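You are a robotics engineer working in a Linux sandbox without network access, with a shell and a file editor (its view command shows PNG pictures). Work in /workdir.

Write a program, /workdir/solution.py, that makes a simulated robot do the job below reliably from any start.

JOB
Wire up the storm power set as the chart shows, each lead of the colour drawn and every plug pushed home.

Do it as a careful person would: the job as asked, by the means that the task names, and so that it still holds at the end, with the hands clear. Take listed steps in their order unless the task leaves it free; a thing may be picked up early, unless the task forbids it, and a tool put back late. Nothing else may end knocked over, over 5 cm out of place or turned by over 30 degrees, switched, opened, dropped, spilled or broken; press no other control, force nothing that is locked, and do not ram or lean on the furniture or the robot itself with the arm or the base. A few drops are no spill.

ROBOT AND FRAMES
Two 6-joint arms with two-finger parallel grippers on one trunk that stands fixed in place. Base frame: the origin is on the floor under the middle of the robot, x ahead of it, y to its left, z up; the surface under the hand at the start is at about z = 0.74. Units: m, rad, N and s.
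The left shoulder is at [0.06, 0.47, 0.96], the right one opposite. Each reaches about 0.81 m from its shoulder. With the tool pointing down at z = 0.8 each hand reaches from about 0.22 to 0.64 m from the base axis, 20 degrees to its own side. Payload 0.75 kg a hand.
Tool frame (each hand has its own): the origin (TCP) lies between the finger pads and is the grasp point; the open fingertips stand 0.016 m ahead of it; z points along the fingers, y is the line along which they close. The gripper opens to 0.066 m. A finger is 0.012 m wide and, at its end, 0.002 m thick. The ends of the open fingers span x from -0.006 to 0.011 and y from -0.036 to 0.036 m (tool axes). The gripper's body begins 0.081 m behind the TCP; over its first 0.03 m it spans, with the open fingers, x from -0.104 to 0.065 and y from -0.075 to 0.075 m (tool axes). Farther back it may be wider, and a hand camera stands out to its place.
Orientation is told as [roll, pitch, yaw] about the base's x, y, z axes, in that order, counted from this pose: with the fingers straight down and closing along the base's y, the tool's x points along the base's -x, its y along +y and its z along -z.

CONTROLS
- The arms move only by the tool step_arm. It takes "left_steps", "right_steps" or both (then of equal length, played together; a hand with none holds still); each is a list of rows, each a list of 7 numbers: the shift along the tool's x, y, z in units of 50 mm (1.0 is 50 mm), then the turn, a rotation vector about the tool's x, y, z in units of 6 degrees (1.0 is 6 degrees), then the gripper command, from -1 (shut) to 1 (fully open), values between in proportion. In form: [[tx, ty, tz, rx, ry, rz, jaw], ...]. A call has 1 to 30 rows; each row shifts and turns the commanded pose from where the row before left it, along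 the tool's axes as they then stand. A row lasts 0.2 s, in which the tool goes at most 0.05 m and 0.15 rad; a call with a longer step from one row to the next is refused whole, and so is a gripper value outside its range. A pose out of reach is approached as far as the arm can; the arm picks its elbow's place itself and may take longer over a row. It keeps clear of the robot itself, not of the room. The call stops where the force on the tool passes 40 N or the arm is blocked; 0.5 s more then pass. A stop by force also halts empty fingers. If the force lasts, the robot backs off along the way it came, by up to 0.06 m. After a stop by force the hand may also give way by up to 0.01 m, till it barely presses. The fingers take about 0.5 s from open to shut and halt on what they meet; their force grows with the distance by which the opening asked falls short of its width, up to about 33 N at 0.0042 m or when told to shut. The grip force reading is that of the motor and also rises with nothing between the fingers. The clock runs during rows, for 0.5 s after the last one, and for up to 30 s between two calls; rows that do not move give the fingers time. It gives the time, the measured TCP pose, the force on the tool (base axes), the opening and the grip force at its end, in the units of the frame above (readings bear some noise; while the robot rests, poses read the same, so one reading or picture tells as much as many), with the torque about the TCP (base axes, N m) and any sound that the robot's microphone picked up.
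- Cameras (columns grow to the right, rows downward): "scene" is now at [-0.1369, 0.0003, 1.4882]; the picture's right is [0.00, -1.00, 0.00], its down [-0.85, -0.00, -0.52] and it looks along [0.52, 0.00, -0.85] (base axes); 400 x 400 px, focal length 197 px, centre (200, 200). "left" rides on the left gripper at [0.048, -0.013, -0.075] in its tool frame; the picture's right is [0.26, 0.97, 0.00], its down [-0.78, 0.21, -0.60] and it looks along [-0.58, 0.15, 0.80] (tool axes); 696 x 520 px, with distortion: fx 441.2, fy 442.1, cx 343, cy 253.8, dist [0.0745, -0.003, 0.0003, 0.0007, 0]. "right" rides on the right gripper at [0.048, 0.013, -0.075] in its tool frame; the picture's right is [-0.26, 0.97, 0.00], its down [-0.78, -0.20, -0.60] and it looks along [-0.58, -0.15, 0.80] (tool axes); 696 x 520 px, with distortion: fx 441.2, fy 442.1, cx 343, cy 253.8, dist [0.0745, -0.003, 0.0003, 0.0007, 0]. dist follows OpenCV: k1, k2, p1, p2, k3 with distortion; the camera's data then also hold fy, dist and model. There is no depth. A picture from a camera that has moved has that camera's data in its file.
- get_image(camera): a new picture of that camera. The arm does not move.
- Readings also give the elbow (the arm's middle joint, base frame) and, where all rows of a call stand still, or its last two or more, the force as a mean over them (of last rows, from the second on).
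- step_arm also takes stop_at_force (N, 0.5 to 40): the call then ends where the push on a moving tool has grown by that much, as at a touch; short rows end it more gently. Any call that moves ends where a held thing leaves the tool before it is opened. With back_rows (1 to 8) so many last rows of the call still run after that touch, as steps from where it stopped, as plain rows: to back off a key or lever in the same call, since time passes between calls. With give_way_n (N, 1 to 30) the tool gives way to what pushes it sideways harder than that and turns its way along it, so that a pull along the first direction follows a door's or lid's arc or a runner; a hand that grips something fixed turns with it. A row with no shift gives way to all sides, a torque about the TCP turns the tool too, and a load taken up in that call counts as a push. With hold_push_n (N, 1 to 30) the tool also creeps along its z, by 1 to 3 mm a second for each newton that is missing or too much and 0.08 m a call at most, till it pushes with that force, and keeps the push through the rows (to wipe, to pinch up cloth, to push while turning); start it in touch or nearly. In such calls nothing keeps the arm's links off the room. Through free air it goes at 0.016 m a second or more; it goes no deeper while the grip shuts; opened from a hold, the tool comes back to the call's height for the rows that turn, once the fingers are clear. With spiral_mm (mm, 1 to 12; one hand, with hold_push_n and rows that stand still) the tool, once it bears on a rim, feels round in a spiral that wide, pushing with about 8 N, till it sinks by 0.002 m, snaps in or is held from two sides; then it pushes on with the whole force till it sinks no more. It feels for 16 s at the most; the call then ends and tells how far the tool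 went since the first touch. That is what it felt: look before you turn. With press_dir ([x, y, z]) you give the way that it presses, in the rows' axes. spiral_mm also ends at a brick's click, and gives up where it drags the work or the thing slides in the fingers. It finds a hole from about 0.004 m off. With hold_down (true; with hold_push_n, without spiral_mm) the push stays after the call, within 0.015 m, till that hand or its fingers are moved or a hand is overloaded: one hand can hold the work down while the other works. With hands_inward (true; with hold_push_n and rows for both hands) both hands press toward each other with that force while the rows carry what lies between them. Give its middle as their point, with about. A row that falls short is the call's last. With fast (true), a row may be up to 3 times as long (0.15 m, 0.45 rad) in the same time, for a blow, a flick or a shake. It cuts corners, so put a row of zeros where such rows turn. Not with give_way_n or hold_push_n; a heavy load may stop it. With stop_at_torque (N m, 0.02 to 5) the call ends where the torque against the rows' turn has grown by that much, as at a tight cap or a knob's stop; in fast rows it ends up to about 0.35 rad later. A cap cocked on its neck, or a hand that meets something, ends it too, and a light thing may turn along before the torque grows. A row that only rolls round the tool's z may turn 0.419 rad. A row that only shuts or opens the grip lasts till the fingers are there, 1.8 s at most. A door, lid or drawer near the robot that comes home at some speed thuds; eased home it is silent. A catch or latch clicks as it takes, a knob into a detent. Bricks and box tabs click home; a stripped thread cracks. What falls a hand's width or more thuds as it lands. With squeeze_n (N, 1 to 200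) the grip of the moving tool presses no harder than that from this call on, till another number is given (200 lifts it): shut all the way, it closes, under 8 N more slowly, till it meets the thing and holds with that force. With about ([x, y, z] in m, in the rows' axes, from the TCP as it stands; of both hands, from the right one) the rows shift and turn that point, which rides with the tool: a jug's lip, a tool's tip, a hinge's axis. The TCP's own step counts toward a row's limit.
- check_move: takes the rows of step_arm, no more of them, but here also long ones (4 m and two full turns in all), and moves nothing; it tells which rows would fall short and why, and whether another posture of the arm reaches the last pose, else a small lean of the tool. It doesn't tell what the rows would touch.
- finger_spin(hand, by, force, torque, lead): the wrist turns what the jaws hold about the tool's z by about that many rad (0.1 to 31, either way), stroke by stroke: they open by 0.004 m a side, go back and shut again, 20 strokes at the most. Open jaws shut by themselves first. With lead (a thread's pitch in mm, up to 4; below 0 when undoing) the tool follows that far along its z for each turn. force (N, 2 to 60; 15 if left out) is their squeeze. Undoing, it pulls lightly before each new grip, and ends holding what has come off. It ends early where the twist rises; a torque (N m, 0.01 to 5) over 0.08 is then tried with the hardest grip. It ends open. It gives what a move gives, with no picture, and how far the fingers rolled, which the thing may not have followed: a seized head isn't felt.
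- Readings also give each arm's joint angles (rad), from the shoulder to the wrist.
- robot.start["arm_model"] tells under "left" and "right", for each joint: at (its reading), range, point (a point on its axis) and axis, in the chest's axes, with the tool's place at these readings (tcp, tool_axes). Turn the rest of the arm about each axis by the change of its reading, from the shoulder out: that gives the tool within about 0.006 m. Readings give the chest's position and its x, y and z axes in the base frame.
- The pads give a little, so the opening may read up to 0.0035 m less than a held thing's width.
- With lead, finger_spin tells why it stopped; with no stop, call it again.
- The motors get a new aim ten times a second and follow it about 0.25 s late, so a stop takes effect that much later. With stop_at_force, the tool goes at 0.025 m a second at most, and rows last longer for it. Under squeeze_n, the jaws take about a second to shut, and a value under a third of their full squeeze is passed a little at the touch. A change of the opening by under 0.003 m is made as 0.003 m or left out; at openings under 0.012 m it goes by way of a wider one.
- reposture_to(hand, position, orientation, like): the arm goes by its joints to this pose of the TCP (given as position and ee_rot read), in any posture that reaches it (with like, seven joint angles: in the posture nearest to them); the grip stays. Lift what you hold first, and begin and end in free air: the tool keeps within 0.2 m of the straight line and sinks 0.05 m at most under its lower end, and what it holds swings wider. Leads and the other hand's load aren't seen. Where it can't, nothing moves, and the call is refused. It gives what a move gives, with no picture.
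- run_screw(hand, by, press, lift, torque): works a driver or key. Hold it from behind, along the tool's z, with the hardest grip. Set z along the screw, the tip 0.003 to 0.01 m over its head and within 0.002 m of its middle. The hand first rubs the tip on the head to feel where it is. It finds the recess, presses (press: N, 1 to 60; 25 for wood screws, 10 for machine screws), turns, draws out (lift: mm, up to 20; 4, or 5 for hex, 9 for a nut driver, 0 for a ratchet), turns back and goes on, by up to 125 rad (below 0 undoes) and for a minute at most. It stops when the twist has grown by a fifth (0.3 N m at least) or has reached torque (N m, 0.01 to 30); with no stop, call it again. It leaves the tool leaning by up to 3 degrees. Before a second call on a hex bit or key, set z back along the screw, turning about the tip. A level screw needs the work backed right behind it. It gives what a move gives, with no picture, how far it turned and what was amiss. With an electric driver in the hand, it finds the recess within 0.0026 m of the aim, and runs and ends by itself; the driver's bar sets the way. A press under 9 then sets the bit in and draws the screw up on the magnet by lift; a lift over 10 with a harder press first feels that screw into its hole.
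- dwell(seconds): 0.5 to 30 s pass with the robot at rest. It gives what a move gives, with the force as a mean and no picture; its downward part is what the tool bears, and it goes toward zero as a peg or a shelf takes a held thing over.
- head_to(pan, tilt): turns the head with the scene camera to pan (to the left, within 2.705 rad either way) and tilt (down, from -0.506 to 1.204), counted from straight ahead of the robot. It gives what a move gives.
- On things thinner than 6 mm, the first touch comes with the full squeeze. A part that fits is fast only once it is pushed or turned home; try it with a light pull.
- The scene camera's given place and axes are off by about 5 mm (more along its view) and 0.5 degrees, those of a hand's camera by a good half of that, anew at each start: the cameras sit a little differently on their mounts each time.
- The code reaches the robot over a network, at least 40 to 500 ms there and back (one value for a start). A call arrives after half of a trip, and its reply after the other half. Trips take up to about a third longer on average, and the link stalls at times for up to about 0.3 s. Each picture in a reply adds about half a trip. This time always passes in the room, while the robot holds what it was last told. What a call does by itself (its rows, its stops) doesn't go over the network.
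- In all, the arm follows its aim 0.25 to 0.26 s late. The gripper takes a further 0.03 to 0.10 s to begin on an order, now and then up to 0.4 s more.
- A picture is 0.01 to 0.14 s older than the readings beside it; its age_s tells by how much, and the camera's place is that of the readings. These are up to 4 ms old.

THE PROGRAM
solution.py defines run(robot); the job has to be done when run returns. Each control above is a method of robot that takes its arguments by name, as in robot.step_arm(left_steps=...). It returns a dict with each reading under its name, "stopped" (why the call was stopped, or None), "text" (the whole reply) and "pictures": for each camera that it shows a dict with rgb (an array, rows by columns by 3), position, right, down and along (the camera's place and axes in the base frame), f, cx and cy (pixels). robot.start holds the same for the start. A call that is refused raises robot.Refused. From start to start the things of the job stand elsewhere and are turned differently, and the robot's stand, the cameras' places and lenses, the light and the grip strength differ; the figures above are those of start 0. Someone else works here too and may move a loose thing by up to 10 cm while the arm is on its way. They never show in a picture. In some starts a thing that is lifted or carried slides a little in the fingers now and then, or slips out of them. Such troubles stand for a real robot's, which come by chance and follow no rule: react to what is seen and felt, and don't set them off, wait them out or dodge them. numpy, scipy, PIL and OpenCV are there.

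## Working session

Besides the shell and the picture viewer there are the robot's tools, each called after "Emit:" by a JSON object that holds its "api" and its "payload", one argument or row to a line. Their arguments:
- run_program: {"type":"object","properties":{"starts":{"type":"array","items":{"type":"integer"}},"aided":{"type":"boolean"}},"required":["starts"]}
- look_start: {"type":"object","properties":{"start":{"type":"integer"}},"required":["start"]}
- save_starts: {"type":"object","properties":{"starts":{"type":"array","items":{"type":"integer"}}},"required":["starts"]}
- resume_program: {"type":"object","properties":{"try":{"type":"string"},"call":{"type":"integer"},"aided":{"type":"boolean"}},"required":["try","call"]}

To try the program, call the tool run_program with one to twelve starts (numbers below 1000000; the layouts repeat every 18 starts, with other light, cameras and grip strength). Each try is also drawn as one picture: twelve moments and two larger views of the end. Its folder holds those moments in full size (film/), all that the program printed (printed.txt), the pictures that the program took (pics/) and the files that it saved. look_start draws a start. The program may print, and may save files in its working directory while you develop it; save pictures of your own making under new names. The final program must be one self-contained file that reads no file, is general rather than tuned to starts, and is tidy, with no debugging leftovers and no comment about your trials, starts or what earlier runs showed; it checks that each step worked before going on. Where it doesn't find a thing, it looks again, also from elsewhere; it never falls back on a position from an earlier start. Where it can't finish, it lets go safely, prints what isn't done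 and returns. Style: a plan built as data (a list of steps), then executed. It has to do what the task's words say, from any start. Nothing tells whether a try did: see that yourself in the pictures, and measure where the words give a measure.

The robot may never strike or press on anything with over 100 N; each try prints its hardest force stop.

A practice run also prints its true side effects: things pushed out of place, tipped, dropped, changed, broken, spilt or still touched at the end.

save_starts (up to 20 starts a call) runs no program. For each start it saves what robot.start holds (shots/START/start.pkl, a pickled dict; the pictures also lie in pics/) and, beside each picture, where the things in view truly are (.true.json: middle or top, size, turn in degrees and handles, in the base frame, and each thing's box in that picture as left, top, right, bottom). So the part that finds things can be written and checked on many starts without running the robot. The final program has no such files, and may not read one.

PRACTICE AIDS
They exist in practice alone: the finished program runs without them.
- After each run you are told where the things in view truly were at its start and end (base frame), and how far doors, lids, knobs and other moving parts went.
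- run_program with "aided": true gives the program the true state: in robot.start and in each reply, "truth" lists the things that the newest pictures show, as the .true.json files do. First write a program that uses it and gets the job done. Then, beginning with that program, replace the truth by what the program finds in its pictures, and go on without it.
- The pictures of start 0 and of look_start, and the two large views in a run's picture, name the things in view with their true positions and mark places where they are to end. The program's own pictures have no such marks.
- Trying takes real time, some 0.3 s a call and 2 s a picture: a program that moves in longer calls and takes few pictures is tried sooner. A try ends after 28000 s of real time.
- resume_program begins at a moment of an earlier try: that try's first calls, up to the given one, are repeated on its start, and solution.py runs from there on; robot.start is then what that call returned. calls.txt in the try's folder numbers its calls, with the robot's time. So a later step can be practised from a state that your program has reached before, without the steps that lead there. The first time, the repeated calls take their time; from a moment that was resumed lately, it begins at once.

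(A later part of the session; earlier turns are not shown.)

View /workdir/v/a.png

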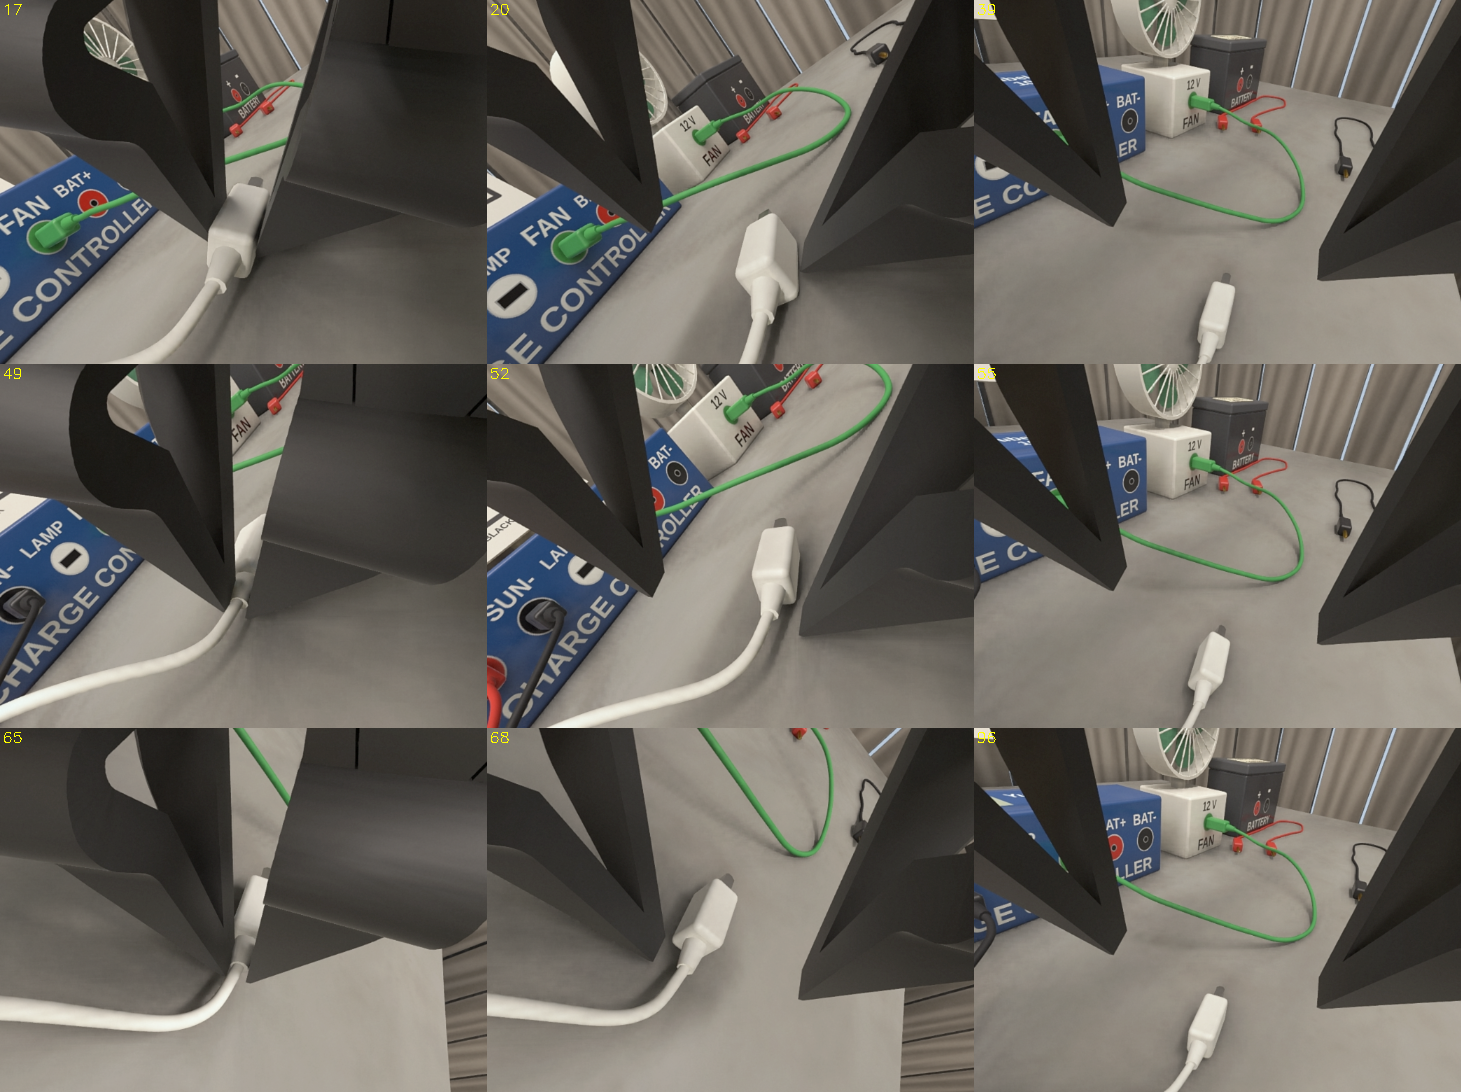

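```bash
cd /workdir; ls; wc -l src/*; cat src/h_fetch.py
```

```text
__pycache__
dev
pics
runs
shots
solution.py
src
src_024
src_028
src_029
src_030
src_033
src_034
start0
v
   137 src/a_geom.py
    58 src/b_set.py
   238 src/c_view.py
   297 src/d_plug.py
   114 src/e_hand.py
   226 src/f_cell.py
   109 src/g_grasp.py
   406 src/h_fetch.py
    11 src/head.py
   202 src/i_insert.py
   128 src/j_review.py
    34 src/z_plan.py
  1960 total
# ---------------------------------------------------------------- finding, picking up and laying down

class Finder(Planner):
    """Keeps track of the loose plugs, and of the places where taking one has failed."""

    def __init__(self, robot):
        super().__init__(robot)
        self.loose, self.last_seen = [], {}
        self.failures, self.at_work = [], np.zeros(3)

    def open_ends(self, lead):
        return [name for name in lead.ends if name not in self.plugged]

    def span(self, lead, point):
        """How far the point is from the lead's end that is plugged in."""
        return max([norm(point - self.cal.socket(end)[:3, 3]) for end in lead.ends if end in self.plugged], default=0)

    def socket_for(self, lead, kind, wish):
        """The lead's open socket that takes this kind of plug; the wished one if that does."""
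        names = [name for name in self.open_ends(lead) if SOCKETS[name].kind == kind]
        return names[0] if names and wish not in names else wish

    def owner(self, plug):
        """The lead of the plug's colour; of two, the one on whose side it lies, and rather an unfinished one."""
        y = self.in_row(middle(plug))[1]
        return max((lead for lead in LEADS if lead.colour == plug.colour),
                   key=lambda lead: y * lead.side + 0.24 * bool(self.open_ends(lead)))

    def failures_at(self, plug):
        return sum(norm(point - middle(plug)) < 0.02 for point in self.failures)

    def merit(self, plug):
        return plug.score - 0.07 * self.failures_at(plug)

    def plugs_of(self, lead):
        own = [plug for plug in self.loose if self.owner(plug) == lead and self.span(lead, middle(plug)) < LEAD_SPAN + 0.1]
        return sorted(own, key=self.merit, reverse=True)[:len(self.open_ends(lead))]

    def remember(self, plugs):
        """Add the plugs to the known ones, keeping the better of two sightings of the same."""
        for plug in plugs:
            same = [p for p in self.loose if p.colour == plug.colour and norm(middle(p) - middle(plug)) < 0.02]
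            if all(p.score < plug.score for p in same):
                self.forget(plug.colour, middle(plug), 0.02)
                self.loose.append(plug)
            if plug.score > 0.75:
                self.last_seen[self.owner(plug)] = middle(plug)

    def forget(self, colour, centre, reach):
        self.loose = [p for p in self.loose if p.colour != colour or norm(middle(p) - centre) > reach]

    def nearer_hand(self, y):
        return self.hands["left" if y + self.cal.row()[1, 3] > 0 else "right"]

    def overview(self, hand, y, colours, turn=0.0):
        """Look down on the table near y along the row, and note the plugs of these colours. Gives the picture."""
        for x, height in ((-0.27, 0.19), (-0.22, 0.19), (-0.17, 0.17), (-0.2, 0.13)):
            goal = self.cal.row() @ tool_pose([x, y, height - SOCKET_HEIGHT], -0.05, turn)
            if self.joints(hand, goal) is not None and self.clearance(goal, hand.FULL) > 0.02:
                hand.opening = hand.FULL
                self.travel(self.use(hand.name), goal)
                view = self.look(hand)
                self.sight_sockets(view, set(SOCKETS) - self.plugged, 0.015)
                for colour in colours:
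                    found = find_plugs(view, colour, self.table_grid())
                    note("found", colour=colour, plugs=[tuple(p) for p in found])  #D
                    self.remember(found)
                return view
        return None

    def survey(self, name):
        hand = self.hands[name]
        for y in (-0.06, 0.11, 0.28, 0.45):
            self.overview(hand, y * hand.side, KINDS_OF)

    def search(self, lead):
        """Look for a loose plug of the lead, from near its last known place outward."""
        self.at_work = self.last_seen.get(lead, self.cal.socket(lead.ends[1])[:3, 3])
        for turn in (0, 0.7, -0.7):
            for away in (0, 0.15, -0.15, 0.3, -0.3):
                y = np.clip(self.in_row(self.at_work)[1] + away, -0.5, 0.5)
                self.overview(self.nearer_hand(y), y, [lead.colour], turn)
                say("search", lead.ends, turn, away, ["%.2f" % self.merit(p) for p in self.plugs_of(lead)])  #D
                if any(self.merit(plug) > (0.62 if turn == 0 else 0.5) for plug in self.plugs_of(lead)):
                    return
        if not self.plugs_of(lead):
            raise Stuck(f"no loose {lead.colour} plug in sight")

    def cover(self, lead, plug):
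        """How far the plug lies inside the bow that the lead makes once it is plugged in."""
        x, y, _ = self.in_row(middle(plug))
        a, b = (SOCKETS[name].y for name in lead.ends)
        return np.clip(1.2 - np.hypot(x / (0.29 - 0.45 * abs(a - b)), (2 * y - a - b) / (abs(a - b) + 0.06)), 0, 0.4)

    def lead_order(self):
        """The order in which the finished leads come to lie least on the plugs of the others."""
        plugs = {lead: self.plugs_of(lead) for lead in LEADS}
        covers = {(a, b): sum(self.cover(a, plug) for plug in plugs[b]) for a, b in permutations(LEADS, 2)}
        return min(permutations(LEADS), key=lambda order: sum(covers[pair] for pair in combinations(order, 2)))


class Fetcher(Finder):
    """Gets a loose plug into a hand, or back onto the table."""

    def choose(self, lead):
        """The lead's plug to go on with, and its socket. The outer socket is served first and, unless that
        is much harder, with the plug nearer the devices, so that the lead doesn't cross itself."""
        if not any(self.merit(plug) > 0.6 for plug in self.plugs_of(lead)):
            self.search(lead)
        plugs, names = self.plugs_of(lead), self.open_ends(lead)[::-1]
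        plugs = [plug for plug in plugs if plug.score > plugs[0].score - 0.2]
        plugs.sort(key=lambda plug: -self.in_row(middle(plug))[0])
        holds = {name: self.holds(name) for name in names}

        def rated(order):
            pairs = [(plug, self.socket_for(lead, plug.kind, name)) for plug, name in zip(plugs, order)]
            return [(min(self.direct_grasp(plug.T, SOCKETS[name].kind, holds[name], 4)[0], 4), plug, name)
                    for plug, name in pairs]

        straight, crossed = rated(names), rated(names[::-1])
        pairs = crossed[::-1] if sum(o[0] for o in crossed) + 1.5 < sum(o[0] for o in straight) else straight
        say("choose", [("%.2f %.1f" % (p.score, c), p.kind, (self.in_row(middle(p))[:2] * 1e3).round(), n) for c, p, n in pairs])  #D
        plug = min((option[1] for option in pairs), key=self.failures_at)
        return plug, self.socket_for(lead, plug.kind, names[0])

    def places_for(self, lead, plug, name=None):
        """Free places for laying the plug down, with their costs, the best first. If a socket is named,
        places from which the plug can be taken for that one, even if its lead swings it aside."""
        others = [p for p in self.loose if norm(middle(p) - middle(plug)) > 0.012]
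        mates = [p for p in self.plugs_of(lead) if p.kind == "usb" != plug.kind and norm(middle(p) - middle(plug)) > 0.012]
        options = []
        for place in grid(XS, np.arange(-0.44, 0.45, 0.04), [HALF_HEIGHT - SOCKET_HEIGHT]).reshape(-1, 3):
            point = carry(self.cal.row(), place)
            if self.span(lead, point) < LEAD_SPAN and place[1] * lead.side >= 0.05 * abs(lead.side):
                cost = 60 * max(0.06 - min([norm(middle(p) - point) for p in others] + [1]), 0) + 4 * norm(point - middle(plug))
                for mate in mates:
                    before, after = carry(inverse(mate.T), [middle(plug), point])[:, 1]
                    cost += KK * np.clip(0.04 - after * np.sign(before), 0, 0.05)
                options += [(cost + 0.5 * abs(turn), lying_at(point, heading(plug.T) + turn))
                            for turn in (0, 0.5, -0.5, 1, -1, 1.7, -1.7, 2.5, -2.5)]
        options.sort(key=lambda option: option[0])
        if name is None:
            return options[:200]
        holds = self.holds(name)
        grasps = {hand: Grasp(hand, tilt, 0, 0) for cost, hand, tilt in holds[::-1] if cost < holds[0][0] + 1.5}.values()
        swings = [np.eye(4)] + [pose([0.025, 0, 0], turned(yaw=yaw)) for yaw in (0.6, -0.6)]
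        rated, best = [], np.inf
        for cost, T in options:
            for weight, swing in zip((2, 0.4, 0.4), swings):
                if cost < best + 1.2:
                    cost += weight * min([self.grasp_cost(grasp, T @ swing, plug.kind) for grasp in grasps] + [3])
            if cost < best + 1.2:
                best = min(best, cost)
                rated.append((cost, T))
        return sorted(((cost - best, T) for cost, T in rated), key=lambda option: option[0])[:40]

    def grasp_for(self, lead, plug, name):
        """A grasp that serves to plug the plug in, or, if that is too awkward, to lay it down better."""
        holds = self.holds(name)
        if not holds:
            raise Trouble(f"no hand reaches {name}")
        cost, grasp = self.direct_grasp(plug.T, plug.kind, holds)
        detour = holds[0][0] + RELAY_COST[plug.kind]
        if cost > detour:
            more, relay = self.relay_grasp(plug.T, plug.kind, self.places_for(lead, plug, name))
            say("direct %.2f relay %.2f" % (cost, detour + more))  #D
            grasp = relay if detour + more < cost else grasp
        if grasp is None:
            raise Stuck(f"the {plug.colour} plug lies out of reach")
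        return grasp

    def hemmed_in(self, plug):
        """Whether the plug lies under others that are plugged in, or has withstood two tries where it lies."""
        (x, y, _), failures = self.in_row(middle(plug)), self.failures_at(plug)
        under = x > -0.042 and any(abs(y - SOCKETS[name].y) < 0.025 for name in self.plugged)
        return failures % 4 == 2 or under and failures == 0

    def close_in(self, lead, plug, name, felt):
        """Bring a hand over the plug and measure it from there. Gives the grasp, the plug, its socket and the picture."""
        grasp = None
        for _ in range(5):
            plug = plug._replace(kind=SOCKETS[name].kind)
            self.at_work = self.last_seen[lead] = middle(plug)
            if self.hemmed_in(plug):
                raise Stuck(f"the {plug.colour} plug is hemmed in")
            grasp = grasp or self.grasp_for(lead, plug, name)
            hand = self.use(grasp.hand.name)
            hand.opening = hand.FULL
            self.travel(hand, lying_flat(plug.T) @ grip_pose(*grasp[1:]) @ HOVER)
            view = self.look(hand)
            found = find_plugs(view, plug.colour, self.table_grid(middle(plug), 0.1), [plug])
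            note("found", colour=plug.colour, plugs=[tuple(p) for p in found], wanted=tuple(plug))  #D
            self.forget(plug.colour, middle(plug), 0.03)
            self.remember(found)
            found = [p for p in found if self.owner(p) == lead]
            if not found:
                raise Trouble(f"the {plug.colour} plug isn't where it was")
            seen = min(found, key=lambda p: norm(middle(p) - middle(plug)) - 0.1 * p.score)
            moved, turn = norm(middle(seen) - middle(plug)), abs(wrap(heading(seen.T) - heading(plug.T)))
            socket = name if felt and moved < 0.03 else self.socket_for(lead, seen.kind, name)
            say("near", hand.name, np.round(grasp[1:], 2), seen.kind, "%.2f moved %.0f turn %.2f" % (seen.score, moved * 1e3, turn), self.in_row(middle(seen)) * 1e3, np.degrees(heading(seen.T)).round())  #D
            if socket == name and moved < 0.015 and turn < 0.25 and self.grasp_cost(grasp, seen.T, plug.kind) < np.inf:
                return grasp, seen._replace(kind=plug.kind), name, view
            grasp, plug, name = None, seen, socket
        raise Trouble(f"the {plug.colour} plug doesn't keep its place")

    def on_table(self, T):
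        """The pose of a plug that lies flat at the place of T."""
        return shifted(lying_flat(T), [0, 0, self.cal.table() + HALF_HEIGHT - carry(T, BODY_MIDDLE)[2]])

    def grip_at(self, grasp, plug):
        return self.on_table(plug.T) @ grip_pose(*grasp[1:])

    def lower(self, hand, goal, opening=None):
        """Come down on a pose along the fingers. The first stages teach the joints' lag; after them,
        just above a plug's height, the fingers may be set to an opening."""
        for back, learn in ((0.036, 0.8), (0.025, 0.6), (0.017, 0.5)):
            self.shift(hand, goal @ pose([0, 0, -back]), learn)
        if opening:
            hand.grip(opening)
        self.shift(hand, goal, 0, pace=0.13)
        say("  lower", gap(self.tool(hand), goal)[:3] * 1e3, hand.force)  #D

    def landing(self, grasp, plug, taken):
        """How far along a crowded plug the fingers best come down; after failures there, the next best."""
        options = [(crowding(taken, plug, along, 0.005) + 2 * crowding(taken, plug, along, 0) + 1500 * abs(along), along)
                   for along in np.arange(-3, 4) * 0.008
                   if along == 0 or self.grasp_cost(grasp, plug.T @ pose([along, 0, 0]), plug.kind) < np.inf]
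        say("  landings", [(round(a * 1e3), round(c)) for c, a in options])  #D
        return sorted(options)[self.failures_at(plug) // 2 % len(options)][1]

    def work_in(self, grasp, plug, goal, taken, along):
        """Get the fingers round a crowded plug. They come down shut, so that no lead gets between them, part
        just over the plug, go down beside it with as much room as the leads leave and comb along it to their place."""
        hand = grasp.hand
        width = 2 * KINDS[plug.kind].half_width + 0.012 * abs(np.sin(grasp.turn)) + 0.008 * abs(np.sin(grasp.lean))
        start = shifted(goal, along * lying_flat(plug.T)[:3, 0])
        room = min((0.005, 0.0085, 0.012), key=lambda room: crowding(taken, plug, along, room / 2 + 0.003) - 2500 * room)
        say("  room", room)  #D
        hand.grip(0.002)
        self.lower(hand, start, width + room)
        on_top = self.tool(hand)[2, 3] > start[2, 3] + 0.006 + 0.005 * abs(grasp.lean)
        if on_top or along and room == 0.005:
            hand.grip(width + room + (0.009 if on_top else 0.0035))
        for T in [start] * int(on_top) + [goal] * bool(along):
            self.shift(hand, T, 0, pace=0.3)

    def lean_to(self, grasp, plug, lean):
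        """Swing the hand round a lying plug, as far toward that lean as it can. Gives the grasp."""
        for askew in (grasp._replace(lean=lean * part) for part in (1, 0.8, 0.6)):
            if self.grasp_cost(askew, plug.T, plug.kind) < np.inf:
                self.shift(grasp.hand, self.grip_at(askew, plug), 0)
                return askew
        return grasp

    def close_on(self, grasp, plug):
        """Shut the fingers gently. If they stay too far apart, raise them a little, so that a lead caught
        beside the plug slips out. Then grip hard, unless they are still much too far apart."""
        hand = grasp.hand
        hand.grip(hand.LIGHT, squeeze_n=10)
        say("gentle %.1f" % (hand.width * 1e3), hand.reply[hand.name + "_finger_force"], grasp.lean)  #D
        if hand.width > 2 * KINDS[plug.kind].half_width + 0.0005:
            self.shift(hand, self.grip_at(grasp, plug) @ pose([0, 0, -0.006]), 0)
            say("lifted %.1f" % (hand.width * 1e3))  #D
        if hand.width < 0.0175:
            hand.grip(hand.TIGHT, squeeze_n=200)

    def square_up(self, grasp, plug):
        """Close anew on a plug that lies on an edge, from one side and the other, till the fingers meet its faces.
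        A flat plug that lies on its side is tipped onto an edge first. Gives the grasp."""
        hand = grasp.hand
        kinds = {s.kind for name, s in SOCKETS.items() if s.colour == plug.colour and name not in self.plugged}
        for lean in (0.45, -0.45, 0.7, -0.7, 0) if plug.kind == "usb" else (0.5, -0.5):
            if 0.0115 < hand.width < 0.021 and not any(has_width(kind, hand.width) for kind in kinds):
                say("square up %.1f" % (hand.width * 1e3))  #D
                if hand.width < 2 * HALF_HEIGHT:
                    grasp = self.lean_to(grasp, plug, -0.75 * np.sign(lean))
                hand.grip(0.024)
                grasp = self.lean_to(grasp, plug, lean)
                self.close_on(grasp, plug)
        return grasp

    def drag(self, grasp, plug, taken):
        """Pull whatever the fingers have closed on to the plug's freer side, so that it comes to lie anew."""
        free = -1 if np.sum(taken * AROUND[..., 1] * (norm(AROUND, axis=-1) < 0.03)) > 0 else 1
        for side, lean in product((free, -free), (0.3, -0.3, 0)):
            T, askew = self.on_table(plug.T) @ pose([-0.01, 0.025 * side, 0]), grasp._replace(lean=grasp.lean + lean)
            if self.grasp_cost(askew, T, plug.kind) < np.inf:
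                self.remember([plug._replace(T=T)])
                self.at_work = carry(T, BODY_MIDDLE)
                return self.shift(grasp.hand, shifted(T @ grip_pose(*askew[1:]), [0, 0, 0.003]), 0)
        self.remember([plug])

    def pick(self, grasp, plug, view):
        """Grip the lying plug and lift it, from under a lead if one lies on its front. Its width in the
        fingers tells its kind."""
        hand, taken, goal = grasp.hand, clutter(view, plug), self.grip_at(grasp, plug)
        crowded = crowding(taken, plug, 0, 0.012) + crowding(taken, plug, 0.016, 0.005) > 15 or self.failures_at(plug) > 0
        along = self.landing(grasp, plug, taken) if crowded else 0
        say("  crowded", crowded, along, crowding(taken, plug, 0, 0.012), crowding(taken, plug, 0.016, 0.005))  #D
        if crowded:
            self.work_in(grasp, plug, goal, taken, along)
        else:
            hand.grip(opening_for(plug.kind))
            self.lower(hand, goal)
        say("down", gap(self.tool(hand), goal) * 1e3, hand.force)  #D
        self.close_on(grasp, plug)
        grasp = self.square_up(grasp, plug)
        goal, kinds = self.grip_at(grasp, plug), [kind for kind in KINDS_OF[plug.colour] if has_width(kind, hand.width)]
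        say("width %.1f" % (hand.width * 1e3), kinds, hand.reply[hand.name + "_finger_force"])  #D
        self.forget(plug.colour, middle(plug), 0.015)
        if not kinds:
            self.look(hand)  #D
            if hand.holds_plug():
                self.drag(grasp, plug, taken)
            raise Trouble(f"the fingers didn't close on the {plug.colour} plug alone")
        hand.grasp = grasp._replace(turn=np.pi * round(grasp.turn / np.pi))
        hand.held = plug._replace(kind=kinds[0], T=inverse(grip_pose(grasp.tilt, 0, hand.grasp.turn)))
        drawn = shifted(goal, [0, 0, 0.005] - 0.025 * lying_flat(plug.T)[:3, 0])
        if along <= 0 and crowding(taken, plug, along + 0.018, 0.003) > 15 and self.strain(hand, [drawn, drawn @ HOVER], hand.width) < np.inf:
            say("  draw back")  #D
            goal = drawn
            self.shift(hand, goal, 0)
        self.shift(hand, goal @ HOVER)
        self.check_grip(hand)

    def best_pull(self, lead, point, pieces):
        """The grasp, the piece of lead and the pull that best draw a plug from the point into the open,
        without straining the lead's other end."""
        options, best = [], (np.inf, None)
        for T, yaw in product(pieces, np.arange(12) * np.pi / 6):
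            place, way = carry(T, BODY_MIDDLE), turned(yaw=yaw)[:, 0]
            end, apart = place + 0.09 * way, norm(place - point)
            own_side = min(self.in_row([place, end])[:, 1] * lead.side) >= 0
            if own_side and self.span(lead, end) < self.span(lead, place) + 0.02:
                cost = 20 * abs(apart - 0.07) + 12 * abs(self.in_row(end + (point - place) / 2)[0] + 0.15)
                options.append((cost + 1 - way @ (place - point) / apart, T, end - place))
        for cost, T, pull in sorted(options, key=lambda option: option[0])[:400]:
            for grasp in (Grasp(hand, 0.1, 0, 0) for hand in self.hands.values() if cost < best[0]):
                more = sum(self.grasp_cost(grasp, shifted(T, by), "banana") for by in (0, pull))
                best = cheapest(best, (cost + more, (grasp, T, pull)))
        if best[1] is None:
            raise Trouble(f"no free piece of the {lead.colour} lead in sight")
        return best[1]

    def tug(self, lead, point):
        """Draw a plug that is stuck near the point into the open by its lead, held lightly so that it slides if it snags."""
        ys = np.clip(self.in_row(point)[1] + np.array([0, 0.1, -0.1]), -0.5, 0.5)
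        views = filter(None, [self.overview(self.nearer_hand(y), y, []) for y in ys])
        pieces = [T for view in views for T in stretches(view, lead.colour, self.table_grid(point, 0.17))]
        grasp, T, pull = self.best_pull(lead, point, pieces)
        say("tug", grasp.hand.name, self.in_row(point) * 1e3, self.in_row(carry(T, BODY_MIDDLE)) * 1e3, np.degrees(heading(T)).round(), pull * 1e3)  #D
        hand = self.use(grasp.hand.name)
        self.travel(hand, T @ grip_pose(*grasp[1:]) @ HOVER)
        pieces = stretches(self.look(hand), lead.colour, self.table_grid(carry(T, BODY_MIDDLE), 0.05))
        pieces = [piece for piece in pieces if self.grasp_cost(grasp, piece, "banana") < np.inf]
        T = min(pieces, key=lambda piece: norm(gap(piece, T) * [1, 1, 1, 0, 0, 0.03]), default=T)
        goal = T @ grip_pose(*grasp[1:])
        hand.grip(0.018)
        self.lower(hand, shifted(goal, [0, 0, -0.001]))
        hand.grip(0.002, squeeze_n=10)
        say("  cord", len(pieces), self.in_row(carry(T, BODY_MIDDLE)) * 1e3, np.degrees(heading(T)).round(), "%.1f" % (hand.width * 1e3), hand.reply[hand.name + "_finger_force"])  #D
        self.forget(lead.colour, point, 0.1)
        self.last_seen[lead] = point + pull
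        for by in (0, pull):
            self.shift(hand, shifted(goal, by + np.array([0, 0, 0.008])), 0, pace=0.25)
        say("  tugged %.1f" % (hand.width * 1e3), hand.force)  #D
        self.look(hand)  #D
        self.let_go(hand)

    @staticmethod
    def check_grip(hand):
        if not hand.holds_plug():
            raise Trouble(f"the {hand.held.colour} plug slipped out of the fingers")

    def lay_down(self, hand, lead, name=None):
        """Lay the held plug on the table: if a socket is named, so that it can be taken for that one."""
        plug, T = hand.held._replace(T=self.tool(hand) @ hand.held.T, score=0.8), None
        for wish, leans in ((name, (0, 0.2, -0.2)), (None, (0, 0.2, -0.2, 0.4, -0.4))):
            if T is None:
                _, T, grasp = self.best_place(hand.grasp, plug.kind, self.places_for(lead, plug, wish), leans=leans)
        if T is None:
            raise Trouble(f"no place to lay the {lead.colour} plug down")
        say("lay down", self.in_row(carry(T, BODY_MIDDLE)) * 1e3, np.degrees(heading(T)).round(), grasp[1:])  #D
        goal, plug = T @ grip_pose(*grasp[1:]), plug._replace(T=T)
        self.travel(hand, goal @ HOVER)
        self.check_grip(hand)
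        self.lower(hand, shifted(goal, [0, 0, 0.001]))
        self.let_go(hand)
        self.remember([plug])
        return plug

    def let_go(self, hand):
        """Open a little and draw the fingers back."""
        hand.grasp = hand.held = None
        hand.grip(max(hand.opening, hand.width + 0.013, 0.025))
        self.withdraw(hand)

    def withdraw(self, hand):
        """Move the tool back along its fingers or else upward, as far as the arm allows."""
        now = self.tool(hand)
        for goal in (now @ HOVER, shifted(now, [0, 0, 0.07]), shifted(now, [0.02, 0, 0.05]), now @ pose([0, 0, -0.04])):
            if self.joints(hand, goal) is not None:
                return self.shift(hand, goal)
```

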